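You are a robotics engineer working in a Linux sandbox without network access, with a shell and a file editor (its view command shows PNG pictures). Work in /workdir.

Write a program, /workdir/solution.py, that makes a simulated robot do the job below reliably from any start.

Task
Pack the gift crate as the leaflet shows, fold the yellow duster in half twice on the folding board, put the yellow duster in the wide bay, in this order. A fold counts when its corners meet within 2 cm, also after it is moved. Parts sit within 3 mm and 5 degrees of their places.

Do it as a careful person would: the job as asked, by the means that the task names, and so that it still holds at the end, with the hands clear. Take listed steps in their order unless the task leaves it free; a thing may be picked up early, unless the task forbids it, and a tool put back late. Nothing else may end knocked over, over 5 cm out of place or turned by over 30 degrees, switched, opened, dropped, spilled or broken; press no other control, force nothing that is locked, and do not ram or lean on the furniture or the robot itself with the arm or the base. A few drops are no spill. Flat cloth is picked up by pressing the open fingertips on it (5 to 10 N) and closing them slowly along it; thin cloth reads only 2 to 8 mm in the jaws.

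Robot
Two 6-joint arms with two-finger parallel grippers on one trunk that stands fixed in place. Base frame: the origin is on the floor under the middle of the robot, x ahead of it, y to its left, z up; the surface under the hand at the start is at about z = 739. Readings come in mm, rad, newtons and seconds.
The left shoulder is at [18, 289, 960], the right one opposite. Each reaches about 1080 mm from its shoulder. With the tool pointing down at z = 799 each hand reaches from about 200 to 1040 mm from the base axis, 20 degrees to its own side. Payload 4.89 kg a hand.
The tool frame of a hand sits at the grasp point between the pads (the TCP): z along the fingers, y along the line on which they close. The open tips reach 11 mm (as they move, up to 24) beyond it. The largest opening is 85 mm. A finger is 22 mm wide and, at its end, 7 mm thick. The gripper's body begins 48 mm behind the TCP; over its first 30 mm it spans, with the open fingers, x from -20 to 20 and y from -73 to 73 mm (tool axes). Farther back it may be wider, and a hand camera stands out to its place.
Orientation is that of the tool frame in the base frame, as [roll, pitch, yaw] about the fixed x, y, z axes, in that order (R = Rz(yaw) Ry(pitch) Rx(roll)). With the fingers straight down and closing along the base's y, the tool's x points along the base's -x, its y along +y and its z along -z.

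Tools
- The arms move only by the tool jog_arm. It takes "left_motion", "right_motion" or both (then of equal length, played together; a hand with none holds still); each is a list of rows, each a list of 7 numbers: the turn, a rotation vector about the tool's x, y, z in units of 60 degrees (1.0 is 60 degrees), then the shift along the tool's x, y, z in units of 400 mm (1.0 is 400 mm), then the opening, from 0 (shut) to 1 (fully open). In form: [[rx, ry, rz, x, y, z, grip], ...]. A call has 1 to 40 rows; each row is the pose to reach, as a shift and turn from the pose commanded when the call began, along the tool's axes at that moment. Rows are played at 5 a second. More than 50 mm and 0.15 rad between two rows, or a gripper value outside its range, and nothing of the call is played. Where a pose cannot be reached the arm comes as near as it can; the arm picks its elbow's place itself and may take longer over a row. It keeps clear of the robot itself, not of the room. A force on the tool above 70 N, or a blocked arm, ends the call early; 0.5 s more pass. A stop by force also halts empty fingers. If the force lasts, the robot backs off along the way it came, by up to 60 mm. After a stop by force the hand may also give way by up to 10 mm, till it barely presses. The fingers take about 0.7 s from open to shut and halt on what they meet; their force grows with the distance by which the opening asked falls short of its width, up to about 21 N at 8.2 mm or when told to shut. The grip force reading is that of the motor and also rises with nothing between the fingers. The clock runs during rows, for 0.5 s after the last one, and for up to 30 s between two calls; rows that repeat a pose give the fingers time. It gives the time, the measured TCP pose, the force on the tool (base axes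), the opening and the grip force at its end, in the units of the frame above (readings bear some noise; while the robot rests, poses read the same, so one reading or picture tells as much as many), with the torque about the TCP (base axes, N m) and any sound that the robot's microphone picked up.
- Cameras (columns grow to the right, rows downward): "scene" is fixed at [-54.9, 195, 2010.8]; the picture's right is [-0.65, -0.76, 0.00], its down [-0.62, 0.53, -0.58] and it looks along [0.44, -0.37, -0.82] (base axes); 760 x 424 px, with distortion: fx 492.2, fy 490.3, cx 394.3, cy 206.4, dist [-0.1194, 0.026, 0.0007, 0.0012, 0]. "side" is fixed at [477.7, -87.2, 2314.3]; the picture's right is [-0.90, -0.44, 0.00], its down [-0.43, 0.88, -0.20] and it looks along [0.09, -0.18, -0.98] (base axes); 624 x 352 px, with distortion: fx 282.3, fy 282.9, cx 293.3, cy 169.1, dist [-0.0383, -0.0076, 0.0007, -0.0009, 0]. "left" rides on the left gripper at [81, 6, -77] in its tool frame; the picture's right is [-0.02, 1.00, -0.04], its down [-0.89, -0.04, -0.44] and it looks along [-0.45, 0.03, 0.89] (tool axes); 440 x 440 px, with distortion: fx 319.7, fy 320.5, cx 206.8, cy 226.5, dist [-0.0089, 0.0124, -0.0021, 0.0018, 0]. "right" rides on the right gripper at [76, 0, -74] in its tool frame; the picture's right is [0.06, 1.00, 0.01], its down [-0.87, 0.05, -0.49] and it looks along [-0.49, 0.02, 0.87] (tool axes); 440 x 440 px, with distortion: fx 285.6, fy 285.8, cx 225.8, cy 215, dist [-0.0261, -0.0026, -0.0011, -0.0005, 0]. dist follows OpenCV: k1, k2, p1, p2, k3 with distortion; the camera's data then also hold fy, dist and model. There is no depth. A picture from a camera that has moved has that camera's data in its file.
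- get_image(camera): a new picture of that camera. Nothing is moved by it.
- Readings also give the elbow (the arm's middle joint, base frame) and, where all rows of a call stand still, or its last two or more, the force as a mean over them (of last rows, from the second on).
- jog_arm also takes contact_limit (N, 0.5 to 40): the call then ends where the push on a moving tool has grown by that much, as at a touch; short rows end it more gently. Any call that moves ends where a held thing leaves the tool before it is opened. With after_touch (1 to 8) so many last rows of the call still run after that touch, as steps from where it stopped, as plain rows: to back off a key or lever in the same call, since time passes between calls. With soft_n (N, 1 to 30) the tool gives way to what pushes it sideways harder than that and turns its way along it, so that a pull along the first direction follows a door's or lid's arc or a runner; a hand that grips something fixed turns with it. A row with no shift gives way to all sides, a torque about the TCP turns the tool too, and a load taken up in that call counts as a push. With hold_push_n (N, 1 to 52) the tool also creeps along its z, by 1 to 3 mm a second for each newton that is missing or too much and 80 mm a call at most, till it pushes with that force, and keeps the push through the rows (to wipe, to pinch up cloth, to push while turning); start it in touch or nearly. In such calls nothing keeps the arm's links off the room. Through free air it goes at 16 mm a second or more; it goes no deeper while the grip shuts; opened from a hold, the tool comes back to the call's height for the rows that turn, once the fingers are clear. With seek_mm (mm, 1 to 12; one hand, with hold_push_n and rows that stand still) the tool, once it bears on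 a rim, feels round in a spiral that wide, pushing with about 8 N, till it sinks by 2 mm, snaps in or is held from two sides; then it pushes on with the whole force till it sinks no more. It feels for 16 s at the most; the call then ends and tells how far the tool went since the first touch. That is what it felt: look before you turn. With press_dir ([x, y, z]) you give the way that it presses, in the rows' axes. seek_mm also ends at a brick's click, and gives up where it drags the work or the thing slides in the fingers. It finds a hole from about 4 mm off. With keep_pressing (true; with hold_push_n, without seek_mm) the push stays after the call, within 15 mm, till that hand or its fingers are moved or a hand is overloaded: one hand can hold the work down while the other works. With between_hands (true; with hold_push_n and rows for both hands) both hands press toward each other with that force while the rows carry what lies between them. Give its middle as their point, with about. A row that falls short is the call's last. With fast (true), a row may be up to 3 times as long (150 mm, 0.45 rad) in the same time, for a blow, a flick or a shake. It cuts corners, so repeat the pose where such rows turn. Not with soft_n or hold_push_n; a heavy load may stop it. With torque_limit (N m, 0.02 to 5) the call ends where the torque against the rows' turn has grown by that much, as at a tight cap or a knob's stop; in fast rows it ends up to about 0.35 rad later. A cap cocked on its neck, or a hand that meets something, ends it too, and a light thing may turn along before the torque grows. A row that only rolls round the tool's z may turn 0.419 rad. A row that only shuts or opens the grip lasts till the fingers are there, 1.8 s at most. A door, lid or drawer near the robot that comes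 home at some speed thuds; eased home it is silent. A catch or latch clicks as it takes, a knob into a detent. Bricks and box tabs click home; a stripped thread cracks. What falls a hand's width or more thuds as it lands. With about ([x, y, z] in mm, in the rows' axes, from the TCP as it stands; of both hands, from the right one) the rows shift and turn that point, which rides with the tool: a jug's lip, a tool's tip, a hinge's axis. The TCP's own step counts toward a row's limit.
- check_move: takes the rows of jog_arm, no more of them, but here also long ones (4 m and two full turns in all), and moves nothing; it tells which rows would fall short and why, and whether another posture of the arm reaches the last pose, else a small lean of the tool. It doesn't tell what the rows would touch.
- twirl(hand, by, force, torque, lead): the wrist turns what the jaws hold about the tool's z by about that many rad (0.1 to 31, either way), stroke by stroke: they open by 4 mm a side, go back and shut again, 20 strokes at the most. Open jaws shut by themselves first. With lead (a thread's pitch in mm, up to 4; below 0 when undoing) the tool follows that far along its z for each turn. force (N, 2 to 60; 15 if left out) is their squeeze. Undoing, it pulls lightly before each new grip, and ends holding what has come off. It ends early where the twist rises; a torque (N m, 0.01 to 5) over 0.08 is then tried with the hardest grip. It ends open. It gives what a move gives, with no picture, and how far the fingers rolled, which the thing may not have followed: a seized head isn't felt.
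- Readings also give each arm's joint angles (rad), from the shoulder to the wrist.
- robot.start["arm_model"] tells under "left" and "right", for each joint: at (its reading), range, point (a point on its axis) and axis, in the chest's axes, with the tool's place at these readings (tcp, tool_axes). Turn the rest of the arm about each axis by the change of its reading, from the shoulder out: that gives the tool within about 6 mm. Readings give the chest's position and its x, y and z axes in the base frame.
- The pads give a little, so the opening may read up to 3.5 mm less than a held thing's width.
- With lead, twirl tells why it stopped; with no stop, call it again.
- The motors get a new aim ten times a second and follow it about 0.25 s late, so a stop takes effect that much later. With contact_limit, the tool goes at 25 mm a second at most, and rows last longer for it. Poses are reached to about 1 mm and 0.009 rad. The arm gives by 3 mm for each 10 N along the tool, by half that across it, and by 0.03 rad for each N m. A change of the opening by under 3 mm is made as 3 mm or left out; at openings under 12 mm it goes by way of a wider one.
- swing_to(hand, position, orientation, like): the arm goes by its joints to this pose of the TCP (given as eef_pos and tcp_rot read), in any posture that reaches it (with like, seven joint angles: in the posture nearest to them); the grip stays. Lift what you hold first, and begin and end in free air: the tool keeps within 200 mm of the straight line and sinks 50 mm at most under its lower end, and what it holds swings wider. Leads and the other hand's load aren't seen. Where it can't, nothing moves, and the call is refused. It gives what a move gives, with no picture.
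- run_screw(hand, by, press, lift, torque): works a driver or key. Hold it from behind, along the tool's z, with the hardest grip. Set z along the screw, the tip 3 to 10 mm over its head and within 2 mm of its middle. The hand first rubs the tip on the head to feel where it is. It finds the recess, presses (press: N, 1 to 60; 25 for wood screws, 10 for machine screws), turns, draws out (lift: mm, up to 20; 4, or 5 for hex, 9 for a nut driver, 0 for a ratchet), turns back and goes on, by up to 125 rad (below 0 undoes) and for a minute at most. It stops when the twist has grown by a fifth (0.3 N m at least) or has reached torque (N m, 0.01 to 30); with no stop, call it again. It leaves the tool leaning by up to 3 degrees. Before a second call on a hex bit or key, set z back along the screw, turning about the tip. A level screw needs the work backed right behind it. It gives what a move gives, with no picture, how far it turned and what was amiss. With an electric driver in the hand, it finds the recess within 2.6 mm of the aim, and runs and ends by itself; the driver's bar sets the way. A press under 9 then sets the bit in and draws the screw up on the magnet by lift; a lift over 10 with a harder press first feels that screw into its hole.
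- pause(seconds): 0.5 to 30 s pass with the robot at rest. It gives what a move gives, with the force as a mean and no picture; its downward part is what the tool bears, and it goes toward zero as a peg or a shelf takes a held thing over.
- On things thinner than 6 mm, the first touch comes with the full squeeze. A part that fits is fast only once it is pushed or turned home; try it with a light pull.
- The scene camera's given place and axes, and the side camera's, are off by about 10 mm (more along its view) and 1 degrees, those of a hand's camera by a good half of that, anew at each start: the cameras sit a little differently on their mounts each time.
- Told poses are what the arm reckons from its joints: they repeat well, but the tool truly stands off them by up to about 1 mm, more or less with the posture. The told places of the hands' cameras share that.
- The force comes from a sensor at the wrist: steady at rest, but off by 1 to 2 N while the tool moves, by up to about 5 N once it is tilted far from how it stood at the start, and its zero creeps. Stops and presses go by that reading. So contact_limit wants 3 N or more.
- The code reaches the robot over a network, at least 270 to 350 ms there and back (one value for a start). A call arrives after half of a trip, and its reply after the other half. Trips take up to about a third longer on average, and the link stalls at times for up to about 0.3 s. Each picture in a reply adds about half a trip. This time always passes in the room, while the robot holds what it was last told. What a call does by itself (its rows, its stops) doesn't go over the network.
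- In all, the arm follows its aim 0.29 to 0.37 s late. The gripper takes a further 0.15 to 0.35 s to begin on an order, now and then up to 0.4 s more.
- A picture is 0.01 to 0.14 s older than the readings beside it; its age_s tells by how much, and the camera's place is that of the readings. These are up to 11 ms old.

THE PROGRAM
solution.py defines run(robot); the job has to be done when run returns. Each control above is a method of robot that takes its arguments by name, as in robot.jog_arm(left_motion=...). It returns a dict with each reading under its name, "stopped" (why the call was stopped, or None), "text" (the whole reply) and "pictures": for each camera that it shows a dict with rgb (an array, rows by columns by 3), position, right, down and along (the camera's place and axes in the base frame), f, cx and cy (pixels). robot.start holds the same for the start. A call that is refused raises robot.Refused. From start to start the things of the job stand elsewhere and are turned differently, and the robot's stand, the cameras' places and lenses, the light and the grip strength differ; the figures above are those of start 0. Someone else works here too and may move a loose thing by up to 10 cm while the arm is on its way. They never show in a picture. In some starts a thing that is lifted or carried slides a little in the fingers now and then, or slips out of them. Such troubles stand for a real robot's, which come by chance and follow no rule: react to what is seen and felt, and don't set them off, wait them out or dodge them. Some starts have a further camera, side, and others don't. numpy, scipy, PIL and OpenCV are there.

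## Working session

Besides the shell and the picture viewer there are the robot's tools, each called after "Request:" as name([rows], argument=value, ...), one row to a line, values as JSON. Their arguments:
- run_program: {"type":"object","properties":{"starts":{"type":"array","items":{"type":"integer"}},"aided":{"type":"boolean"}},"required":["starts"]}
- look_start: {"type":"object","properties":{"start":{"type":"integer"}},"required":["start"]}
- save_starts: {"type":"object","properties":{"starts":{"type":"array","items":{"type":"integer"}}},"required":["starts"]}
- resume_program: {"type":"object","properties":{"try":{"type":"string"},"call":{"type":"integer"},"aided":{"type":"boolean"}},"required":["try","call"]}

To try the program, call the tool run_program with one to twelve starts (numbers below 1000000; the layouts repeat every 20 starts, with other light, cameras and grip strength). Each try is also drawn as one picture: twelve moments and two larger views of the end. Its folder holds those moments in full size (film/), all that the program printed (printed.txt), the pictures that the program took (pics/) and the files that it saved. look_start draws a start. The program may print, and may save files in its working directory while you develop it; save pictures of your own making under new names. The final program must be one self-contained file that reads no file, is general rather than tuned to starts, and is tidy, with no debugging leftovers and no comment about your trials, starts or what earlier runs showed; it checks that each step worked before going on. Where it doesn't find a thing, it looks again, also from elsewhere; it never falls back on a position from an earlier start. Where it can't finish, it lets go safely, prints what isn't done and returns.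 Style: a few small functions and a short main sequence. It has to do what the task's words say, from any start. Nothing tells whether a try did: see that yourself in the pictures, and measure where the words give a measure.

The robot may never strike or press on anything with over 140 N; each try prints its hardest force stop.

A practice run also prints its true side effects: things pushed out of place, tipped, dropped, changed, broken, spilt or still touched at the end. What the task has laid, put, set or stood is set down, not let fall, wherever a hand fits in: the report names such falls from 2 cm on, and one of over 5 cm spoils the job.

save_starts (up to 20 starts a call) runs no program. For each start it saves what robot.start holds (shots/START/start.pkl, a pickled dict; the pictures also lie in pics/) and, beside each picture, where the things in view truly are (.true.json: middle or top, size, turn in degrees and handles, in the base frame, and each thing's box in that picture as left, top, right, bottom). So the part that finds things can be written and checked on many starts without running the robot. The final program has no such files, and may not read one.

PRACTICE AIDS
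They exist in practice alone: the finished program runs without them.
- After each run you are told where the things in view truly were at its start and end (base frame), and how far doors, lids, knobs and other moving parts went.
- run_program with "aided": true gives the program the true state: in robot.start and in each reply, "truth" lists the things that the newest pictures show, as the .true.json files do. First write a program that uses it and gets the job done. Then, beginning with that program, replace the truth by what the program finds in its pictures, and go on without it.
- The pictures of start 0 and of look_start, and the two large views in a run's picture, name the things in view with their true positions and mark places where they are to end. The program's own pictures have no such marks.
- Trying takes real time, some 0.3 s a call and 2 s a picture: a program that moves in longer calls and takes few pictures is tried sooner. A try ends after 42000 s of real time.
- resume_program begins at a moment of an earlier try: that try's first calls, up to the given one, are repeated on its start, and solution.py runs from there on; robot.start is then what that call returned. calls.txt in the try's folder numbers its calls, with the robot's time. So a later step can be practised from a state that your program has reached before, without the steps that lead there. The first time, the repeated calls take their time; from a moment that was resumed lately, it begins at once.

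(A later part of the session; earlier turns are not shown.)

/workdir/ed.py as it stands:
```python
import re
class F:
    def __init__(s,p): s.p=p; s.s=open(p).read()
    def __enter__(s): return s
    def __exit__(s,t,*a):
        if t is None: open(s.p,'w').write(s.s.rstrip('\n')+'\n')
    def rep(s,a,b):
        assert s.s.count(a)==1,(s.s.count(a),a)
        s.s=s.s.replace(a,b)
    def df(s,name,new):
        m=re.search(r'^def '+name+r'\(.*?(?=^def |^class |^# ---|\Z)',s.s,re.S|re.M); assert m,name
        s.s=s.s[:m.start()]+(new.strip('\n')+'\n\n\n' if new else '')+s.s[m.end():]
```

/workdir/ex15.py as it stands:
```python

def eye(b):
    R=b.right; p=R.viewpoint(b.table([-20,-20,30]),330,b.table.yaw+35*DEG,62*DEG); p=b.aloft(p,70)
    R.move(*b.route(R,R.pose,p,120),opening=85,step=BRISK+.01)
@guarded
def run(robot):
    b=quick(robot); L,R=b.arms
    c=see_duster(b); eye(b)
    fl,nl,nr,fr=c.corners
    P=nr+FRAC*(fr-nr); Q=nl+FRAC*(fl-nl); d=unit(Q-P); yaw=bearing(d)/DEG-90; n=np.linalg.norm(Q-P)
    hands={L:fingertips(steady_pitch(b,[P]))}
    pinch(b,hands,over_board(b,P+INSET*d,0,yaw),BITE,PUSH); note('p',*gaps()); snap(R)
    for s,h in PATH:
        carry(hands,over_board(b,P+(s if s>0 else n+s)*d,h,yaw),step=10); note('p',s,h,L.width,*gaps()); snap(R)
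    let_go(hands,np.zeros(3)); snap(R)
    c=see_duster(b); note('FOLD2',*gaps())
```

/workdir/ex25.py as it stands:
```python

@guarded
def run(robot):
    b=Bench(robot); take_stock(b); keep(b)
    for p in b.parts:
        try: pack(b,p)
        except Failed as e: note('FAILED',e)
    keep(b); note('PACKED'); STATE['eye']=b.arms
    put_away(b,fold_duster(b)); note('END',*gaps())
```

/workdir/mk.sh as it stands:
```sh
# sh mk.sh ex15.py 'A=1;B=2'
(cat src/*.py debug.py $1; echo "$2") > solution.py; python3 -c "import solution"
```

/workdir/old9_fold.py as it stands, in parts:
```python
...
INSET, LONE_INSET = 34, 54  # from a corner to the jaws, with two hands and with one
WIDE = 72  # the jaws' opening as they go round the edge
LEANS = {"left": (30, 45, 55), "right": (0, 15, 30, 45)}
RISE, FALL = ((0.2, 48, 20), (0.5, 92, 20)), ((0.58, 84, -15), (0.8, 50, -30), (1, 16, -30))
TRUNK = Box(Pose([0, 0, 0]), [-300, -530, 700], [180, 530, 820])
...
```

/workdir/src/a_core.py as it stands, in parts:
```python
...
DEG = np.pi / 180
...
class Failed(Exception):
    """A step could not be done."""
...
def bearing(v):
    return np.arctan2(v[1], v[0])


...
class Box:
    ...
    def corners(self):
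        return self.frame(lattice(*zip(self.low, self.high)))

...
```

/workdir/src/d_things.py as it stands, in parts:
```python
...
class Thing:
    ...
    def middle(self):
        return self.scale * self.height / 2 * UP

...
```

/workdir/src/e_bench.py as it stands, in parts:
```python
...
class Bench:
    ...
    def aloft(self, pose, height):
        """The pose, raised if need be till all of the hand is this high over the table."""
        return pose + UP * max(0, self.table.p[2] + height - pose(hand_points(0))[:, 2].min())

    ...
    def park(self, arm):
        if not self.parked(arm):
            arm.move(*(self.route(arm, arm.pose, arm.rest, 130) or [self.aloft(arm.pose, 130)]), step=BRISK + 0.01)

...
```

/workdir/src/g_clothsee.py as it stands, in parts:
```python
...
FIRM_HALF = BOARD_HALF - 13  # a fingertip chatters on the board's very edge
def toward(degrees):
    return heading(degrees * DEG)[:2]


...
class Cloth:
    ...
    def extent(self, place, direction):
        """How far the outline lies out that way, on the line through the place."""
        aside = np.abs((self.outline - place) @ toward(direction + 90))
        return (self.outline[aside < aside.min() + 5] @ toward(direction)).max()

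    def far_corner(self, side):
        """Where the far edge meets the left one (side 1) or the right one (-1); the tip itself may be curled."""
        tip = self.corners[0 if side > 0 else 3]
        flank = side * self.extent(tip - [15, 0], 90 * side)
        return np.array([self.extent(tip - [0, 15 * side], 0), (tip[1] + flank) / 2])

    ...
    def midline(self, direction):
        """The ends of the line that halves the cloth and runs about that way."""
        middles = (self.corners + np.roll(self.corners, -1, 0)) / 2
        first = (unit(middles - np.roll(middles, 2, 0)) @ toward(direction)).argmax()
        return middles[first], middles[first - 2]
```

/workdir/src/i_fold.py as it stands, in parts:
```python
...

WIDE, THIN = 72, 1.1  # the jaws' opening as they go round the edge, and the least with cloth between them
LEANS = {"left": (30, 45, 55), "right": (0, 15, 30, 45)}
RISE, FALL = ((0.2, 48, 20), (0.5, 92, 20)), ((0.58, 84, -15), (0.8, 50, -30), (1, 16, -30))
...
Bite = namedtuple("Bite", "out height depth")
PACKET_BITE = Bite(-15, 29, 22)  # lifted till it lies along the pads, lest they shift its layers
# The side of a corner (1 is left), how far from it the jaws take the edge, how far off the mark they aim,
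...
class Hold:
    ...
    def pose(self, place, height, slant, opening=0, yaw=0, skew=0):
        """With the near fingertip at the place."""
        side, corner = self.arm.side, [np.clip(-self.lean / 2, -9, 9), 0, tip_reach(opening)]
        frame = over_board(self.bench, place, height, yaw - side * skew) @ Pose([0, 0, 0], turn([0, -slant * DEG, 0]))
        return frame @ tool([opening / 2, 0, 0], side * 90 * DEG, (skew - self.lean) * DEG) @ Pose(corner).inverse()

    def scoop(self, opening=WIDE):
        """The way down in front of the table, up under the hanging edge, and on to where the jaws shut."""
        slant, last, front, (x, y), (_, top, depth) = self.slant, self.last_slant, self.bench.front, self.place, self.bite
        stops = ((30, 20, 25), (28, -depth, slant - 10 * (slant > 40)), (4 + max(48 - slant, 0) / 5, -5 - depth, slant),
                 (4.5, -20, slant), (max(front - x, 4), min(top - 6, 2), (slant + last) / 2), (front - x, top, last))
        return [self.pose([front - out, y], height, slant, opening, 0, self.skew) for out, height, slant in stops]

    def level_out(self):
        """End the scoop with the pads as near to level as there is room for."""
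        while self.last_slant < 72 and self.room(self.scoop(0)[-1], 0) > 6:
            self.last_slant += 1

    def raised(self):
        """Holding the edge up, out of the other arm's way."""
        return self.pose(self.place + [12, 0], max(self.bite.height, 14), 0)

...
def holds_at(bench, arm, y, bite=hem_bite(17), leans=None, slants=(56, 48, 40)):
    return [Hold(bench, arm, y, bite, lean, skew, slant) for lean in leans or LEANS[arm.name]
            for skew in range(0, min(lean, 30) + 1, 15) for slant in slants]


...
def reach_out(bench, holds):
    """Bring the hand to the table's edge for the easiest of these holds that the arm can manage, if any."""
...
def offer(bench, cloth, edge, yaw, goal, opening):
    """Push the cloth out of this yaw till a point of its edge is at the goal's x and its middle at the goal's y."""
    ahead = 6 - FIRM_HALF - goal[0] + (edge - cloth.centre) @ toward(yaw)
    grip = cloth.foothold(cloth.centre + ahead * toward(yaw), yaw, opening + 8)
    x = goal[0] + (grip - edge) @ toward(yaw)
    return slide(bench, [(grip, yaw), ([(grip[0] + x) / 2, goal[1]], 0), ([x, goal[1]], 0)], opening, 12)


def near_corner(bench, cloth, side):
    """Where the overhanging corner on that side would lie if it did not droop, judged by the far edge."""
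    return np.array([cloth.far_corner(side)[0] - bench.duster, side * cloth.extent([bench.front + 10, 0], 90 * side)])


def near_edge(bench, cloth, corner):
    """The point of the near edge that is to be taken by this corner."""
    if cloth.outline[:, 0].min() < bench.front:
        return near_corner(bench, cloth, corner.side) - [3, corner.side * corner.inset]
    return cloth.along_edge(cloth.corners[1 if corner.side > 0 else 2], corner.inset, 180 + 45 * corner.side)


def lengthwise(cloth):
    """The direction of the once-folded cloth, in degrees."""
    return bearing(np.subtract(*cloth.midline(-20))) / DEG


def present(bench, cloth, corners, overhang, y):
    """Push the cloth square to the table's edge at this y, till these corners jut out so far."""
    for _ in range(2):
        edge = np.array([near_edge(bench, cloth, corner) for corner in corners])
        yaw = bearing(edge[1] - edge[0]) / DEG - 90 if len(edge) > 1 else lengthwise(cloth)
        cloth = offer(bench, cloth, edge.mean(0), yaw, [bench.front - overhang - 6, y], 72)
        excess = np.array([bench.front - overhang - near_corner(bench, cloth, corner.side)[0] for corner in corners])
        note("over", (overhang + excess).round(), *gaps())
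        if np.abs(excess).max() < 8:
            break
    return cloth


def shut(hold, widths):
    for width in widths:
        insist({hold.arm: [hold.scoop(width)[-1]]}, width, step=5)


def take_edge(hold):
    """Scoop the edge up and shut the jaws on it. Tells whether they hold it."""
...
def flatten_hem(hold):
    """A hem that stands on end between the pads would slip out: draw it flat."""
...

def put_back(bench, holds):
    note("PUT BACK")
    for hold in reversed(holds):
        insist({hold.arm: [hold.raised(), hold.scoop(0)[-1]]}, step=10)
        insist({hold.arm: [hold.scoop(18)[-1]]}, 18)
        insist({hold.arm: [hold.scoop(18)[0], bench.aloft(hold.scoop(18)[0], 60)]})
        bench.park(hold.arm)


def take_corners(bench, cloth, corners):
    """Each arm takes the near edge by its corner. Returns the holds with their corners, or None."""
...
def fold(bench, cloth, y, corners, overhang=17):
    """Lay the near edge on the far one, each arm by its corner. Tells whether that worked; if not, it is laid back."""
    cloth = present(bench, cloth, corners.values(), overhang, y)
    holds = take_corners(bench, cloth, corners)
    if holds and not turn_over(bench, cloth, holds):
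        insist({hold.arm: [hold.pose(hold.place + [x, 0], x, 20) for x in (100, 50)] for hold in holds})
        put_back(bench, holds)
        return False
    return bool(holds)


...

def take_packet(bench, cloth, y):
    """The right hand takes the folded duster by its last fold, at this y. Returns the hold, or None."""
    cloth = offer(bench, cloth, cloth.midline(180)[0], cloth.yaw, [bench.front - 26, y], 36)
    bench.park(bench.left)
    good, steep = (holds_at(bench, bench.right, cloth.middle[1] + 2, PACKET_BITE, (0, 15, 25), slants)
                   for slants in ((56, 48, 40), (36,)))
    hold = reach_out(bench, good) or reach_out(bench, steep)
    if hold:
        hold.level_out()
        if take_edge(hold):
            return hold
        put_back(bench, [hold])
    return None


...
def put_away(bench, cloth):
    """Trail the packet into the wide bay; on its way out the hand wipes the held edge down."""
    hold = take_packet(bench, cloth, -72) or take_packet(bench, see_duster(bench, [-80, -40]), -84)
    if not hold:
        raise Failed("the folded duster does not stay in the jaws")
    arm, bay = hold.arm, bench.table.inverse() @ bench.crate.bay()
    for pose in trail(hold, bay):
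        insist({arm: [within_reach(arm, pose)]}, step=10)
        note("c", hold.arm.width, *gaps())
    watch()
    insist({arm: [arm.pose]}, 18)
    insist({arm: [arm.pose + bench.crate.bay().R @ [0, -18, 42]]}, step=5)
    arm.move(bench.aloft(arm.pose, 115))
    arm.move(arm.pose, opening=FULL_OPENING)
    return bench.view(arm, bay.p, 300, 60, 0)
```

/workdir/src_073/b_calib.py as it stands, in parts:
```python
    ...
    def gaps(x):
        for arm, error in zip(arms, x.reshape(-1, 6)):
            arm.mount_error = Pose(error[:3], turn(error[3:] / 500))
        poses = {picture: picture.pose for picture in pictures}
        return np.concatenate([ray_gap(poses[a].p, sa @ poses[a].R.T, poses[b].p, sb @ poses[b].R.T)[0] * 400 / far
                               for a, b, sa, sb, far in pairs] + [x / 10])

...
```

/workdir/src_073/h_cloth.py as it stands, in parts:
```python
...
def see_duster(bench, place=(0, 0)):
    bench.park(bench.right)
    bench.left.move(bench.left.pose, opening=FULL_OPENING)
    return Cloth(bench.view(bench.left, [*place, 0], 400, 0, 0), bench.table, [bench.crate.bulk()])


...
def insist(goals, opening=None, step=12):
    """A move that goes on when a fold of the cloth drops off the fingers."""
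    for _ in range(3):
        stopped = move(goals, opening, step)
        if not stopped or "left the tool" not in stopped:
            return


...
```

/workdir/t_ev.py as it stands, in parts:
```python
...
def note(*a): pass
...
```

```bash
cd /workdir && cat > e1.py <<'E'
from ed import F
with F('src/i_fold.py') as f:
    f.rep("PACKET_BITE = Bite(-15, 29, 22)","PACKET_BITE = Bite(-2, 18, 22)")
    f.rep("x = goal[0] + (grip - edge) @ toward(yaw)","x = max(goal[0] + (grip - edge) @ toward(yaw), -FIRM_HALF)")
    f.df('near_corner','''def near_corner(bench, cloth, side):
    """Where the overhanging corner on that side would lie if it did not droop, judged by the far edge."""
    x = max(bench.front + 10, cloth.corners[1 if side > 0 else 2][0] + 15)
    return np.array([cloth.far_corner(side)[0] - bench.duster, side * cloth.extent([x, 0], 90 * side)])
''')
    f.df('present','''def present(bench, cloth, corners, overhang, y):
    """Push the cloth square to the table's edge at this y, till these corners jut out so far. None if it rolls under."""
    for _ in range(2):
        edge = np.array([near_edge(bench, cloth, corner) for corner in corners])
        yaw = bearing(edge[1] - edge[0]) / DEG - 90 if len(edge) > 1 else lengthwise(cloth)
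        cloth = offer(bench, cloth, edge.mean(0), np.clip(yaw, -25, 25), [bench.front - overhang - 6, y], 72)
        if any(-cloth.extent(near_edge(bench, cloth, corner), 180) > bench.front - 2 for corner in corners):
            note("ROLLED", *gaps())
            return None
        excess = np.array([bench.front - overhang - near_corner(bench, cloth, corner.side)[0] for corner in corners])
        note("over", (overhang + excess).round(), *gaps())
        if np.abs(excess).max() < 8:
            break
    return cloth
''')
    f.df('put_back','''def put_back(bench, holds):
    note("PUT BACK")
    for hold in reversed(holds):
        shut(hold, (0, 18))
        insist({hold.arm: [hold.scoop(18)[0], bench.aloft(hold.scoop(18)[0], 60)]})
        bench.park(hold.arm)
''')
    f.rep("    holds = take_corners(bench, cloth, corners)\n","    holds = cloth and take_corners(bench, cloth, corners)\n")
    f.rep("""        insist({hold.arm: [hold.pose(hold.place + [x, 0], x, 20) for x in (100, 50)] for hold in holds})
""","""        insist({hold.arm: [hold.pose(hold.place + [x, 0], x, 20) for x in (100, 50)] + [hold.raised()] for hold in holds})
""")
    f.df('take_packet','''def take_packet(bench, cloth):
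    """The right hand takes the folded duster by its last fold; a hold of the outer layer alone would pull it apart."""
    for y, least in ((-72, LAYERED), (-84, LAYERED), (-78, THIN)):
        cloth = offer(bench, cloth, cloth.midline(180)[0], cloth.yaw, [bench.front - 23, y], 36)
        bench.park(bench.left)
        good, steep = (holds_at(bench, bench.right, cloth.middle[1] + 2, PACKET_BITE, (0, 15, 25), slants)
                       for slants in ((56, 48, 40), (36,)))
        hold = reach_out(bench, good) or reach_out(bench, steep)
        if hold:
            hold.level_out()
            if take_edge(hold) and flatten_hem(hold) and hold.arm.width > least:
                return hold
            put_back(bench, [hold])
        cloth = see_duster(bench, [-80, -40])
    raise Failed("the folded duster does not stay in the jaws")
''')
    f.rep("""    hold = take_packet(bench, cloth, -72) or take_packet(bench, see_duster(bench, [-80, -40]), -84)
    if not hold:
        raise Failed("the folded duster does not stay in the jaws")
""","""    hold = take_packet(bench, cloth)
""")
    f.rep("""WIDE, THIN = 72, 1.1  # the jaws' opening as they go round the edge, and the least with cloth between them
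""","""WIDE = 72  # the jaws' opening as they go round the edge
THIN, LAYERED = 1.1, 2.25  # the least that they read with cloth between them, and with more than two layers
""")
E
python3 e1.py && sed -n '/^def take_packet/,/^def trail/p' src/i_fold.py | head -5 && sh mk.sh ex25.py ''
```

```text
def take_packet(bench, cloth):
    """The right hand takes the folded duster by its last fold; a hold of the outer layer alone would pull it apart."""
    for y, least in ((-72, LAYERED), (-84, LAYERED), (-78, THIN)):
        cloth = offer(bench, cloth, cloth.midline(180)[0], cloth.yaw, [bench.front - 23, y], 36)
        bench.park(bench.left)
```

Request:
run_program(starts=[140,141,142,143,144,145,146,147,148,149,150,151], aided=true)

```text
start 140: the program ran to its end; ended at 1287 s after 623 calls; force stops 0; side effects: none; picture: runs/077_start140/film.png
truly, at the start (base frame, mm): long pale divider middle [762.0, -275.0, 763.0], turned -96.0 degrees; short dark divider middle [695.0, -268.0, 763.0], turned -96.0 degrees; long pale divider middle [797.0, -271.0, 763.0], turned -97.0 degrees; short dark divider middle [727.0, -279.0, 763.0], turned -98.0 degrees; name board middle [661.0, -264.0, 763.0], turned -96.0 degrees; feed bottle middle [501.0, -171.0, 782.0], turned 104.0 degrees; twine spool middle [476.0, -328.0, 770.0], turned -69.0 degrees; oil bottle middle [625.0, -371.0, 782.0], turned 167.0 degrees; seedling pot middle [588.0, -196.0, 770.0], turned 156.0 degrees; wax jar middle [718.0, -384.0, 769.0], turned -3.0 degrees; seedling pot middle [526.0, -274.0, 770.0], turned 149.0 degrees; yellow duster middle [656.0, 206.0, 759.0], its own corners [[727.0, 296.0, 768.0], [745.0, 225.0, 744.0], [578.0, 151.0, 744.0], [647.0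, 267.0, 749.0]], 32% lying open; folding board top [682.0, 246.0, 744.0], turned -96.0 degrees; wide bay top [579.0, -21.0, 744.0], turned -107.0 degrees; gift crate middle [634.0, -38.0, 762.0], turned -107.0 degrees; wooden pot middle [834.0, -590.0, 1207.0], turned -94.0 degrees
truly, at the end (base frame, mm): long pale divider middle [719.0, -64.0, 764.0], turned -107.0 degrees; short dark divider middle [708.0, -89.0, 764.0], turned -17.0 degrees; long pale divider middle [664.0, -48.0, 764.0], turned -107.0 degrees; short dark divider middle [723.0, -37.0, 764.0], turned -17.0 degrees; name board middle [500.0, 4.0, 764.0], turned -107.0 degrees; feed bottle middle [763.0, -21.0, 788.0], turned 109.0 degrees; twine spool middle [746.0, -73.0, 776.0], turned -65.0 degrees; oil bottle middle [730.0, -125.0, 788.0], turned -174.0 degrees; seedling pot middle [676.0, -108.0, 776.0], turned 163.0 degrees; wax jar middle [692.0, -57.0, 775.0], turned -69.0 degrees; seedling pot middle [708.0, -3.0, 776.0], turned -107.0 degrees; yellow duster middle [579.0, -23.0, 748.0], its own corners [[534.0, 52.0, 745.0], [538.0, 46.0, 750.0], [537.0, 55.0, 753.0], [537.0, 51.0, 753.0]], 26% lying open; folding board top [682.0, 246.0, 744.0], turned -96.0 degrees; wide bay top [579.0, -21.0, 744.0], turned -107.0 degrees; gift crate middle [634.0, -38.0, 762.0], turned -107.0 degrees; leaflet middle [979.0, -158.0, 871.0], turned -91.0 degrees

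start 141: the program ran to its end; ended at 3552 s after 1675 calls; force stops 0; side effects: none; picture: runs/077_start141/film.png
truly, at the start (base frame, mm): long pale divider middle [660.0, -335.0, 758.0], turned 84.0 degrees; short dark divider middle [696.0, -339.0, 758.0], turned -96.0 degrees; long pale divider middle [802.0, -350.0, 758.0], turned -96.0 degrees; short dark divider middle [732.0, -340.0, 758.0], turned -96.0 degrees; name board middle [765.0, -360.0, 758.0], turned 85.0 degrees; feed bottle middle [448.0, -367.0, 778.0], turned 140.0 degrees; twine spool middle [586.0, -232.0, 765.0], turned 16.0 degrees; oil bottle middle [496.0, -266.0, 778.0], turned -174.0 degrees; seedling pot middle [570.0, -386.0, 765.0], turned 165.0 degrees; wax jar middle [691.0, -457.0, 764.0], turned -82.0 degrees; seedling pot middle [563.0, -304.0, 765.0], turned -123.0 degrees; yellow duster middle [664.0, 200.0, 754.0], its own corners [[719.0, 267.0, 738.0], [750.0, 199.0, 753.0], [563.0, 125.0, 738.0], [652.0, 275.0, 750.0]], 32% lying open; folding board top [681.0, 175.0, 737.0], turned -96.0 degrees; wide bay top [586.0, -89.0, 738.0], turned -96.0 degrees; gift crate middle [646.0, -96.0, 757.0], turned -96.0 degrees
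truly, at the end (base frame, mm): long pale divider middle [612.0, -64.0, 741.0], turned -6.0 degrees; short dark divider middle [591.0, -21.0, 741.0], turned 174.0 degrees; long pale divider middle [802.0, -350.0, 758.0], turned -96.0 degrees; short dark divider middle [607.0, -104.0, 741.0], turned 174.0 degrees; name board middle [605.0, -112.0, 746.0], turned -6.0 degrees; feed bottle middle [787.0, -56.0, 784.0], turned 170.0 degrees; twine spool middle [663.0, -273.0, 765.0], turned 15.0 degrees; oil bottle middle [773.0, -164.0, 784.0], turned -174.0 degrees; seedling pot middle [571.0, -386.0, 765.0], turned 166.0 degrees; wax jar middle [691.0, -456.0, 764.0], turned -82.0 degrees; seedling pot middle [562.0, -306.0, 765.0], turned -124.0 degrees; yellow duster middle [613.0, -85.0, 750.0], its own corners [[558.0, -9.0, 753.0], [557.0, -35.0, 746.0], [545.0, -39.0, 746.0], [559.0, -11.0, 745.0]], 29% lying open; folding board top [681.0, 175.0, 737.0], turned -96.0 degrees; wide bay top [597.0, -85.0, 738.0], turned -97.0 degrees; gift crate middle [657.0, -92.0, 757.0], turned -97.0 degrees; leaflet middle [980.0, -166.0, 859.0], turned -91.0 degrees

start 142: the program ran to its end; ended at 1804 s after 875 calls; force stops 0; side effects: none; picture: runs/077_start142/film.png
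truly, at the start (base frame, mm): long pale divider middle [713.0, 52.0, 764.0], turned -77.0 degrees; short dark divider middle [648.0, 41.0, 764.0], turned -76.0 degrees; long pale divider middle [746.0, 60.0, 764.0], turned -77.0 degrees; short dark divider middle [683.0, 36.0, 764.0], turned -77.0 degrees; name board middle [614.0, 38.0, 764.0], turned -74.0 degrees; feed bottle middle [501.0, 56.0, 783.0], turned -84.0 degrees; twine spool middle [497.0, -128.0, 771.0], turned -44.0 degrees; oil bottle middle [430.0, 38.0, 783.0], turned 61.0 degrees; seedling pot middle [576.0, -70.0, 771.0], turned -84.0 degrees; wax jar middle [527.0, -1.0, 770.0], turned 102.0 degrees; seedling pot middle [448.0, -63.0, 771.0], turned -60.0 degrees; yellow duster middle [439.0, 507.0, 761.0], its own corners [[501.0, 590.0, 759.0], [524.0, 527.0, 752.0], [342.0, 417.0, 746.0], [409.0, 580.0, 754.0]], 34% lying open; folding board top [462.0, 516.0, 745.0], turned -77.0 degrees; wide bay top [468.0, 241.0, 746.0], turned -83.0 degrees; leaflet middle [842.0, 306.0, 881.0], turned -84.0 degrees; gift crate middle [524.0, 248.0, 763.0], turned -83.0 degrees
truly, at the end (base frame, mm): long pale divider middle [611.0, 258.0, 765.0], turned -83.0 degrees; short dark divider middle [609.0, 230.0, 765.0], turned 7.0 degrees; long pale divider middle [555.0, 250.0, 765.0], turned 97.0 degrees; short dark divider middle [603.0, 283.0, 765.0], turned 7.0 degrees; name board middle [389.0, 231.0, 765.0], turned -83.0 degrees; feed bottle middle [632.0, 315.0, 788.0], turned -46.0 degrees; twine spool middle [638.0, 260.0, 777.0], turned -6.0 degrees; oil bottle middle [645.0, 207.0, 788.0], turned 85.0 degrees; seedling pot middle [590.0, 201.0, 776.0], turned -173.0 degrees; wax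 jar middle [583.0, 253.0, 776.0], turned 80.0 degrees; seedling pot middle [576.0, 308.0, 776.0], turned -83.0 degrees; yellow duster middle [471.0, 246.0, 749.0], its own corners [[399.0, 299.0, 748.0], [403.0, 294.0, 757.0], [403.0, 296.0, 747.0], [399.0, 296.0, 748.0]], 26% lying open; folding board top [462.0, 516.0, 745.0], turned -77.0 degrees; wide bay top [469.0, 240.0, 746.0], turned -83.0 degrees; gift crate middle [525.0, 247.0, 763.0], turned -83.0 degrees; leaflet middle [842.0, 306.0, 881.0], turned -84.0 degrees

start 143: the program ran to its end; ended at 1479 s after 739 calls; force stops 0; side effects: none; picture: runs/077_start143/film.png
truly, at the start (base frame, mm): long pale divider middle [584.0, -97.0, 767.0], turned -84.0 degrees; short dark divider middle [616.0, -94.0, 767.0], turned -84.0 degrees; long pale divider middle [712.0, -84.0, 767.0], turned -84.0 degrees; short dark divider middle [648.0, -90.0, 767.0], turned -84.0 degrees; name board middle [680.0, -87.0, 767.0], turned -84.0 degrees; feed bottle middle [511.0, -72.0, 785.0], turned -146.0 degrees; twine spool middle [452.0, -74.0, 774.0], turned -22.0 degrees; oil bottle middle [380.0, -57.0, 785.0], turned 131.0 degrees; seedling pot middle [538.0, -181.0, 773.0], turned 64.0 degrees; wax jar middle [444.0, -208.0, 773.0], turned 36.0 degrees; seedling pot middle [389.0, -124.0, 773.0], turned 104.0 degrees; yellow duster middle [515.0, 427.0, 766.0], its own corners [[591.0, 508.0, 758.0], [596.0, 433.0, 765.0], [417.0, 363.0, 749.0], [501.0, 491.0, 772.0]], 31% lying open; folding board top [493.0, 406.0, 749.0], turned -84.0 degrees; wide bay top [455.0, 139.0, 749.0], turned -94.0 degrees; gift crate middle [510.0, 136.0, 766.0], turned -94.0 degrees; leaflet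 middle [857.0, 157.0, 883.0], turned -76.0 degrees
truly, at the end (base frame, mm): long pale divider middle [540.0, 133.0, 768.0], turned -94.0 degrees; short dark divider middle [592.0, 156.0, 768.0], turned -4.0 degrees; long pale divider middle [594.0, 129.0, 768.0], turned -94.0 degrees; short dark divider middle [588.0, 104.0, 768.0], turned -4.0 degrees; name board middle [376.0, 145.0, 768.0], turned -94.0 degrees; feed bottle middle [626.0, 180.0, 791.0], turned -111.0 degrees; twine spool middle [621.0, 127.0, 779.0], turned -1.0 degrees; oil bottle middle [618.0, 74.0, 791.0], turned 151.0 degrees; seedling pot middle [563.0, 77.0, 779.0], turned -4.0 degrees; wax jar middle [567.0, 130.0, 778.0], turned 26.0 degrees; seedling pot middle [570.0, 183.0, 779.0], turned 86.0 degrees; yellow duster middle [559.0, 498.0, 751.0], its own corners [[519.0, 632.0, 744.0], [522.0, 628.0, 745.0], [479.0, 383.0, 749.0], [474.0, 390.0, 749.0]], 49% lying open; folding board top [493.0, 406.0, 749.0], turned -84.0 degrees; wide bay top [456.0, 139.0, 749.0], turned -94.0 degrees; gift crate middle [511.0, 135.0, 766.0], turned -94.0 degrees; leaflet middle [857.0, 157.0, 883.0], turned -76.0 degrees

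start 144: the program ran to its end; ended at 1297 s after 652 calls; force stops 0; side effects: none; picture: runs/077_start144/film.png
truly, at the start (base frame, mm): long pale divider middle [699.0, -271.0, 759.0], turned -95.0 degrees; short dark divider middle [629.0, -265.0, 759.0], turned -95.0 degrees; long pale divider middle [734.0, -274.0, 759.0], turned -95.0 degrees; short dark divider middle [664.0, -268.0, 759.0], turned -95.0 degrees; name board middle [594.0, -262.0, 759.0], turned -95.0 degrees; feed bottle middle [400.0, -287.0, 779.0], turned -174.0 degrees; twine spool middle [466.0, -256.0, 767.0], turned 39.0 degrees; oil bottle middle [462.0, -157.0, 779.0], turned -11.0 degrees; seedling pot middle [537.0, -362.0, 766.0], turned 163.0 degrees; wax jar middle [406.0, -360.0, 766.0], turned 40.0 degrees; seedling pot middle [540.0, -190.0, 766.0], turned 90.0 degrees; yellow duster middle [600.0, 210.0, 755.0], its own corners [[700.0, 288.0, 756.0], [686.0, 237.0, 746.0], [499.0, 153.0, 740.0], [564.0, 277.0, 757.0]], 31% lying open; folding board top [603.0, 249.0, 739.0], turned -95.0 degrees; wide bay top [507.0, -22.0, 740.0], turned -108.0 degrees; gift crate middle [563.0, -40.0, 758.0], turned -108.0 degrees; leaflet middle [917.0, -72.0, 875.0], turned -85.0 degrees
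truly, at the end (base frame, mm): long pale divider middle [649.0, -68.0, 760.0], turned -108.0 degrees; short dark divider middle [636.0, -94.0, 760.0], turned -18.0 degrees; long pale divider middle [593.0, -50.0, 760.0], turned -108.0 degrees; short dark divider middle [653.0, -40.0, 760.0], turned -18.0 degrees; name board middle [424.0, 5.0, 760.0], turned -108.0 degrees; feed bottle middle [694.0, -23.0, 785.0], turned -142.0 degrees; twine spool middle [678.0, -78.0, 773.0], turned 27.0 degrees; oil bottle middle [660.0, -132.0, 785.0], turned -11.0 degrees; seedling pot middle [602.0, -114.0, 772.0], turned 162.0 degrees; wax jar middle [620.0, -61.0, 772.0], turned 102.0 degrees; seedling pot middle [639.0, -7.0, 772.0], turned 72.0 degrees; yellow duster middle [509.0, -33.0, 746.0], its own corners [[479.0, 54.0, 742.0], [470.0, 35.0, 748.0], [474.0, 42.0, 741.0], [476.0, 50.0, 741.0]], 26% lying open; folding board top [603.0, 249.0, 739.0], turned -95.0 degrees; wide bay top [506.0, -22.0, 740.0], turned -108.0 degrees; gift crate middle [563.0, -41.0, 758.0], turned -108.0 degrees; leaflet middle [917.0, -72.0, 875.0], turned -85.0 degrees

start 145: the program ran to its end; ended at 1129 s after 574 calls; force stops 0; side effects: none; picture: runs/077_start145/film.png
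truly, at the start (base frame, mm): long pale divider middle [789.0, -18.0, 760.0], turned -80.0 degrees; short dark divider middle [718.0, -25.0, 760.0], turned -80.0 degrees; long pale divider middle [824.0, -5.0, 760.0], turned -80.0 degrees; short dark divider middle [753.0, -18.0, 760.0], turned -80.0 degrees; name board middle [680.0, -22.0, 760.0], turned -80.0 degrees; feed bottle middle [535.0, -170.0, 780.0], turned -139.0 degrees; twine spool middle [580.0, 24.0, 767.0], turned 9.0 degrees; oil bottle middle [595.0, -165.0, 780.0], turned -175.0 degrees; seedling pot middle [743.0, -146.0, 767.0], turned 96.0 degrees; wax jar middle [497.0, -95.0, 766.0], turned 161.0 degrees; seedling pot middle [489.0, 10.0, 767.0], turned 162.0 degrees; yellow duster middle [531.0, 472.0, 757.0], its own corners [[613.0, 556.0, 755.0], [616.0, 508.0, 742.0], [429.0, 402.0, 740.0], [529.0, 533.0, 749.0]], 31% lying open; folding board top [560.0, 465.0, 739.0], turned -80.0 degrees; wide bay top [527.0, 184.0, 740.0], turned -80.0 degrees; gift crate middle [588.0, 195.0, 759.0], turned -80.0 degrees
truly, at the end (base frame, mm): long pale divider middle [679.0, 210.0, 761.0], turned -80.0 degrees; short dark divider middle [679.0, 181.0, 761.0], turned 10.0 degrees; long pale divider middle [619.0, 200.0, 761.0], turned -80.0 degrees; short dark divider middle [669.0, 238.0, 761.0], turned 10.0 degrees; name board middle [439.0, 167.0, 761.0], turned -79.0 degrees; feed bottle middle [698.0, 274.0, 786.0], turned -109.0 degrees; twine spool middle [709.0, 215.0, 774.0], turned 24.0 degrees; oil bottle middle [719.0, 158.0, 786.0], turned -145.0 degrees; seedling pot middle [659.0, 146.0, 773.0], turned 100.0 degrees; wax jar middle [648.0, 205.0, 773.0], turned 146.0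 degrees; seedling pot middle [638.0, 263.0, 773.0], turned -169.0 degrees; yellow duster middle [529.0, 185.0, 743.0], its own corners [[458.0, 231.0, 741.0], [456.0, 229.0, 742.0], [454.0, 234.0, 743.0], [456.0, 232.0, 744.0]], 26% lying open; folding board top [560.0, 465.0, 739.0], turned -80.0 degrees; wide bay top [526.0, 183.0, 740.0], turned -80.0 degrees; gift crate middle [586.0, 194.0, 759.0], turned -80.0 degrees

start 146: the program ran to its end; ended at 1287 s after 625 calls; force stops 0; side effects: none; picture: runs/077_start146/film.png
truly, at the start (base frame, mm): long pale divider middle [706.0, -343.0, 772.0], turned -98.0 degrees; short dark divider middle [632.0, -332.0, 772.0], turned -98.0 degrees; long pale divider middle [743.0, -348.0, 772.0], turned -98.0 degrees; short dark divider middle [669.0, -337.0, 772.0], turned -98.0 degrees; name board middle [595.0, -326.0, 772.0], turned -98.0 degrees; feed bottle middle [498.0, -251.0, 794.0], turned -137.0 degrees; twine spool middle [408.0, -335.0, 780.0], turned 154.0 degrees; oil bottle middle [444.0, -272.0, 794.0], turned 169.0 degrees; seedling pot middle [496.0, -358.0, 780.0], turned -133.0 degrees; wax jar middle [400.0, -399.0, 779.0], turned 157.0 degrees; seedling pot middle [648.0, -462.0, 780.0], turned 82.0 degrees; yellow duster middle [616.0, 173.0, 767.0], its own corners [[714.0, 225.0, 756.0], [708.0, 145.0, 758.0], [495.0, 153.0, 751.0], [634.0, 237.0, 770.0]], 31% lying open; folding board top [641.0, 182.0, 751.0], turned -98.0 degrees; wide bay top [528.0, -111.0, 752.0], turned -99.0 degrees; gift crate middle [590.0, -121.0, 771.0], turned -99.0 degrees; wooden pot middle [763.0, -659.0, 1218.0], turned -96.0 degrees
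truly, at the end (base frame, mm): long pale divider middle [687.0, -135.0, 773.0], turned -99.0 degrees; short dark divider middle [678.0, -165.0, 773.0], turned -9.0 degrees; long pale divider middle [625.0, -127.0, 773.0], turned -99.0 degrees; short dark divider middle [688.0, -106.0, 773.0], turned -9.0 degrees; name board middle [437.0, -97.0, 773.0], turned -98.0 degrees; feed bottle middle [728.0, -80.0, 800.0], turned -122.0 degrees; twine spool middle [719.0, -140.0, 787.0], turned 124.0 degrees; oil bottle middle [709.0, -199.0, 800.0], turned 168.0 degrees; seedling pot middle [665.0, -70.0, 786.0], turned -98.0 degrees; wax jar middle [656.0, -130.0, 786.0], turned -128.0 degrees; seedling pot middle [648.0, -191.0, 786.0], turned 171.0 degrees; yellow duster middle [531.0, -113.0, 758.0], its own corners [[470.0, -44.0, 753.0], [486.0, -45.0, 761.0], [478.0, -46.0, 753.0], [480.0, -47.0, 754.0]], 27% lying open; folding board top [641.0, 182.0, 751.0], turned -98.0 degrees; wide bay top [528.0, -111.0, 752.0], turned -99.0 degrees; gift crate middle [591.0, -121.0, 771.0], turned -99.0 degrees; leaflet middle [938.0, -231.0, 871.0], turned -105.0 degrees

start 147: the program ran to its end; ended at 1112 s after 551 calls; force stops 0; side effects: none; picture: runs/077_start147/film.png
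truly, at the start (base frame, mm): long pale divider middle [770.0, -377.0, 766.0], turned 78.0 degrees; short dark divider middle [665.0, -366.0, 766.0], turned -102.0 degrees; long pale divider middle [699.0, -373.0, 766.0], turned 78.0 degrees; short dark divider middle [733.0, -380.0, 766.0], turned -102.0 degrees; name board middle [630.0, -359.0, 766.0], turned -102.0 degrees; feed bottle middle [655.0, -491.0, 786.0], turned 158.0 degrees; twine spool middle [542.0, -248.0, 774.0], turned -96.0 degrees; oil bottle middle [476.0, -232.0, 786.0], turned -6.0 degrees; seedling pot middle [534.0, -441.0, 774.0], turned -53.0 degrees; wax jar middle [463.0, -428.0, 773.0], turned -40.0 degrees; seedling pot middle [523.0, -338.0, 774.0], turned 73.0 degrees; yellow duster middle [725.0, 117.0, 763.0], its own corners [[823.0, 183.0, 763.0], [829.0, 118.0, 747.0], [613.0, 49.0, 747.0], [670.0, 205.0, 747.0]], 37% lying open; folding board top [702.0, 147.0, 746.0], turned -102.0 degrees; wide bay top [575.0, -99.0, 747.0], turned -103.0 degrees; wooden pot middle [774.0, -700.0, 1211.0], turned -100.0 degrees; gift crate middle [633.0, -112.0, 765.0], turned -103.0 degrees
truly, at the end (base frame, mm): long pale divider middle [665.0, -117.0, 767.0], turned 78.0 degrees; short dark divider middle [712.0, -157.0, 767.0], turned -13.0 degrees; long pale divider middle [722.0, -130.0, 767.0], turned 77.0 degrees; short dark divider middle [724.0, -102.0, 767.0], turned -13.0 degrees; name board middle [490.0, -79.0, 767.0], turned -102.0 degrees; feed bottle middle [763.0, -81.0, 792.0], turned -127.0 degrees; twine spool middle [751.0, -136.0, 780.0], turned -96.0 degrees; oil bottle middle [738.0, -192.0, 792.0], turned -9.0 degrees; seedling pot middle [682.0,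 -180.0, 780.0], turned -13.0 degrees; wax jar middle [692.0, -123.0, 779.0], turned 34.0 degrees; seedling pot middle [705.0, -68.0, 780.0], turned 77.0 degrees; yellow duster middle [578.0, -100.0, 751.0], its own corners [[523.0, -34.0, 748.0], [540.0, -31.0, 749.0], [522.0, -32.0, 750.0], [517.0, -34.0, 750.0]], 27% lying open; folding board top [702.0, 147.0, 746.0], turned -102.0 degrees; wide bay top [575.0, -98.0, 747.0], turned -102.0 degrees; gift crate middle [633.0, -110.0, 765.0], turned -102.0 degrees; leaflet middle [968.0, -198.0, 870.0], turned -112.0 degrees

start 148: the program ran to its end; ended at 1490 s after 730 calls; force stops 0; side effects: none; picture: runs/077_start148/film.png
truly, at the start (base frame, mm): long pale divider middle [783.0, 16.0, 769.0], turned -76.0 degrees; short dark divider middle [711.0, -3.0, 769.0], turned -76.0 degrees; long pale divider middle [820.0, 25.0, 769.0], turned -76.0 degrees; short dark divider middle [747.0, 7.0, 769.0], turned -76.0 degrees; name board middle [674.0, -12.0, 769.0], turned -76.0 degrees; feed bottle middle [479.0, 31.0, 790.0], turned -63.0 degrees; twine spool middle [576.0, -155.0, 777.0], turned -134.0 degrees; oil bottle middle [480.0, -62.0, 790.0], turned 17.0 degrees; seedling pot middle [633.0, -112.0, 777.0], turned -63.0 degrees; wax jar middle [512.0, -151.0, 776.0], turned -174.0 degrees; seedling pot middle [601.0, -30.0, 777.0], turned -157.0 degrees; yellow duster middle [514.0, 462.0, 762.0], its own corners [[547.0, 541.0, 748.0], [606.0, 484.0, 751.0], [427.0, 394.0, 748.0], [480.0, 523.0, 751.0]], 34% lying open; folding board top [520.0, 475.0, 747.0], turned -76.0 degrees; wide bay top [525.0, 195.0, 748.0], turned -82.0 degrees; gift crate middle [589.0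, 205.0, 768.0], turned -82.0 degrees
truly, at the end (base frame, mm): long pale divider middle [686.0, 219.0, 770.0], turned -82.0 degrees; short dark divider middle [677.0, 249.0, 770.0], turned 8.0 degrees; long pale divider middle [623.0, 210.0, 770.0], turned -82.0 degrees; short dark divider middle [686.0, 189.0, 770.0], turned 8.0 degrees; name board middle [434.0, 182.0, 770.0], turned -81.0 degrees; feed bottle middle [708.0, 285.0, 797.0], turned -39.0 degrees; twine spool middle [717.0, 225.0, 783.0], turned -109.0 degrees; oil bottle middle [725.0, 164.0, 797.0], turned 41.0 degrees; seedling pot middle [663.0, 154.0, 783.0], turned 9.0 degrees; wax jar middle [654.0, 216.0, 782.0], turned 177.0 degrees; seedling pot middle [646.0, 276.0, 783.0], turned -82.0 degrees; yellow duster middle [528.0, 193.0, 753.0], its own corners [[447.0, 235.0, 760.0], [466.0, 239.0, 749.0], [456.0, 241.0, 749.0], [451.0, 237.0, 752.0]], 26% lying open; folding board top [520.0, 475.0, 747.0], turned -76.0 degrees; wide bay top [526.0, 196.0, 748.0], turned -82.0 degrees; gift crate middle [589.0, 205.0, 768.0], turned -82.0 degrees; leaflet middle [927.0, 158.0, 875.0], turned -71.0 degrees

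start 149: the program ran to its end; ended at 1418 s after 700 calls; force stops 0; side effects: none; picture: runs/077_start149/film.png
truly, at the start (base frame, mm): long pale divider middle [815.0, 8.0, 759.0], turned -76.0 degrees; short dark divider middle [750.0, -8.0, 759.0], turned -76.0 degrees; long pale divider middle [848.0, 17.0, 759.0], turned -76.0 degrees; short dark divider middle [782.0, 0.0, 759.0], turned -76.0 degrees; name board middle [718.0, -20.0, 759.0], turned -74.0 degrees; feed bottle middle [556.0, 21.0, 779.0], turned -100.0 degrees; twine spool middle [654.0, 51.0, 766.0], turned -46.0 degrees; oil bottle middle [523.0, -22.0, 779.0], turned 119.0 degrees; seedling pot middle [662.0, -104.0, 766.0], turned 113.0 degrees; wax jar middle [618.0, -32.0, 765.0], turned 8.0 degrees; seedling pot middle [596.0, -119.0, 766.0], turned -68.0 degrees; yellow duster middle [552.0, 456.0, 755.0], its own corners [[612.0, 560.0, 754.0], [643.0, 504.0, 740.0], [478.0, 364.0, 740.0], [450.0, 503.0, 740.0]], 38% lying open; folding board top [560.0, 471.0, 740.0], turned -76.0 degrees; wide bay top [567.0, 201.0, 741.0], turned -73.0 degrees; gift crate middle [622.0, 218.0, 758.0], turned -73.0 degrees
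truly, at the end (base frame, mm): long pale divider middle [705.0, 243.0, 760.0], turned -73.0 degrees; short dark divider middle [693.0, 268.0, 760.0], turned 17.0 degrees; long pale divider middle [651.0, 226.0, 760.0], turned -74.0 degrees; short dark divider middle [708.0, 215.0, 760.0], turned 17.0 degrees; name board middle [485.0, 175.0, 760.0], turned -73.0 degrees; feed bottle middle [718.0, 304.0, 784.0], turned -67.0 degrees; twine spool middle [732.0, 251.0, 772.0], turned -28.0 degrees; oil bottle middle [749.0, 199.0, 784.0], turned 137.0 degrees; seedling pot middle [662.0, 287.0, 772.0], turned -163.0 degrees; wax jar middle [678.0, 233.0, 771.0], turned -4.0 degrees; seedling pot middle [694.0, 181.0, 772.0], turned -73.0 degrees; yellow duster middle [423.0, 360.0, 744.0], its own corners [[469.0, 437.0, 742.0], [453.0, 436.0, 745.0], [469.0, 439.0, 741.0], [472.0, 424.0, 741.0]], 26% lying open; folding board top [560.0, 471.0, 740.0], turned -76.0 degrees; wide bay top [566.0, 200.0, 741.0], turned -73.0 degrees; gift crate middle [621.0, 217.0, 758.0], turned -73.0 degrees

start 150: the program ran to its end; ended at 1234 s after 600 calls; force stops 0; side effects: none; picture: runs/077_start150/film.png
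truly, at the start (base frame, mm): long pale divider middle [531.0, -216.0, 764.0], turned 81.0 degrees; short dark divider middle [568.0, -222.0, 764.0], turned -99.0 degrees; long pale divider middle [677.0, -239.0, 764.0], turned -99.0 degrees; short dark divider middle [604.0, -228.0, 764.0], turned -99.0 degrees; name board middle [643.0, -220.0, 764.0], turned 79.0 degrees; feed bottle middle [402.0, -130.0, 785.0], turned -2.0 degrees; twine spool middle [503.0, -116.0, 772.0], turned 140.0 degrees; oil bottle middle [508.0, -338.0, 785.0], turned -96.0 degrees; seedling pot middle [574.0, -341.0, 771.0], turned 100.0 degrees; wax jar middle [459.0, -165.0, 771.0], turned 77.0 degrees; seedling pot middle [367.0, -243.0, 771.0], turned 83.0 degrees; yellow duster middle [583.0, 302.0, 760.0], its own corners [[636.0, 367.0, 743.0], [676.0, 305.0, 747.0], [487.0, 250.0, 743.0], [546.0, 374.0, 743.0]], 30% lying open; folding board top [582.0, 292.0, 742.0], turned -99.0 degrees; wide bay top [458.0, 21.0, 743.0], turned -97.0 degrees; gift crate middle [520.0, 14.0, 763.0], turned -97.0 degrees; wooden pot middle [695.0, -551.0, 1207.0], turned -97.0 degrees
truly, at the end (base frame, mm): long pale divider middle [617.0, 3.0, 765.0], turned -97.0 degrees; short dark divider middle [608.0, -27.0, 765.0], turned -7.0 degrees; long pale divider middle [556.0, 10.0, 765.0], turned -97.0 degrees; short dark divider middle [616.0, 33.0, 765.0], turned -7.0 degrees; name board middle [370.0, 32.0, 765.0], turned 83.0 degrees; feed bottle middle [655.0, 59.0, 791.0], turned 14.0 degrees; twine spool middle [648.0, -2.0, 778.0], turned -160.0 degrees; oil bottle middle [641.0, -61.0, 791.0], turned -63.0 degrees; seedling pot middle [580.0, -53.0, 777.0], turned 173.0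 degrees; wax jar middle [586.0, 6.0, 777.0], turned 49.0 degrees; seedling pot middle [594.0, 65.0, 777.0], turned 83.0 degrees; yellow duster middle [461.0, 21.0, 747.0], its own corners [[402.0, 86.0, 745.0], [402.0, 85.0, 746.0], [396.0, 82.0, 747.0], [411.0, 86.0, 744.0]], 26% lying open; folding board top [582.0, 292.0, 742.0], turned -99.0 degrees; wide bay top [460.0, 22.0, 743.0], turned -97.0 degrees; gift crate middle [522.0, 14.0, 763.0], turned -97.0 degrees; leaflet middle [822.0, -36.0, 862.0], turned -98.0 degrees

start 151: the program ran to its end; ended at 1102 s after 562 calls; force stops 0; side effects: none; picture: runs/077_start151/film.png
truly, at the start (base frame, mm): long pale divider middle [623.0, -393.0, 758.0], turned -103.0 degrees; short dark divider middle [551.0, -377.0, 758.0], turned -103.0 degrees; long pale divider middle [656.0, -410.0, 758.0], turned -104.0 degrees; short dark divider middle [587.0, -385.0, 758.0], turned -103.0 degrees; name board middle [517.0, -362.0, 758.0], turned -105.0 degrees; feed bottle middle [698.0, -518.0, 779.0], turned 9.0 degrees; twine spool middle [360.0, -349.0, 766.0], turned 166.0 degrees; oil bottle middle [394.0, -251.0, 779.0], turned 143.0 degrees; seedling pot middle [433.0, -351.0, 765.0], turned 108.0 degrees; wax jar middle [401.0, -440.0, 765.0], turned -82.0 degrees; seedling pot middle [332.0, -428.0, 765.0], turned -168.0 degrees; yellow duster middle [580.0, 133.0, 753.0], its own corners [[695.0, 159.0, 745.0], [670.0, 87.0, 749.0], [461.0, 105.0, 737.0], [586.0, 211.0, 742.0]], 35% lying open; folding board top [599.0, 135.0, 737.0], turned -103.0 degrees; wide bay top [480.0, -111.0, 738.0], turned -106.0 degrees; gift crate middle [540.0, -128.0, 757.0], turned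 -106.0 degrees; leaflet middle [865.0, -236.0, 862.0], turned -107.0 degrees
truly, at the end (base frame, mm): long pale divider middle [632.0, -155.0, 759.0], turned -106.0 degrees; short dark divider middle [619.0, -183.0, 759.0], turned -16.0 degrees; long pale divider middle [573.0, -138.0, 759.0], turned -106.0 degrees; short dark divider middle [636.0, -125.0, 759.0], turned -16.0 degrees; name board middle [394.0, -85.0, 759.0], turned -106.0 degrees; feed bottle middle [678.0, -107.0, 785.0], turned 51.0 degrees; twine spool middle [661.0, -164.0, 772.0], turned 178.0 degrees; oil bottle middle [644.0, -221.0, 785.0], turned 140.0 degrees; seedling pot middle [586.0, -204.0, 771.0], turned 74.0 degrees; wax jar middle [602.0, -147.0, 771.0], turned -11.0 degrees; seedling pot middle [619.0, -89.0, 771.0], turned 164.0 degrees; yellow duster middle [481.0, -105.0, 741.0], its own corners [[425.0, -41.0, 738.0], [426.0, -41.0, 741.0], [428.0, -33.0, 742.0], [428.0, -36.0, 743.0]], 25% lying open; folding board top [599.0, 135.0, 737.0], turned -103.0 degrees; wide bay top [480.0, -111.0, 738.0], turned -106.0 degrees; gift crate middle [540.0, -128.0, 757.0], turned -106.0 degrees; leaflet middle [865.0, -236.0, 862.0], turned -107.0 degrees
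```

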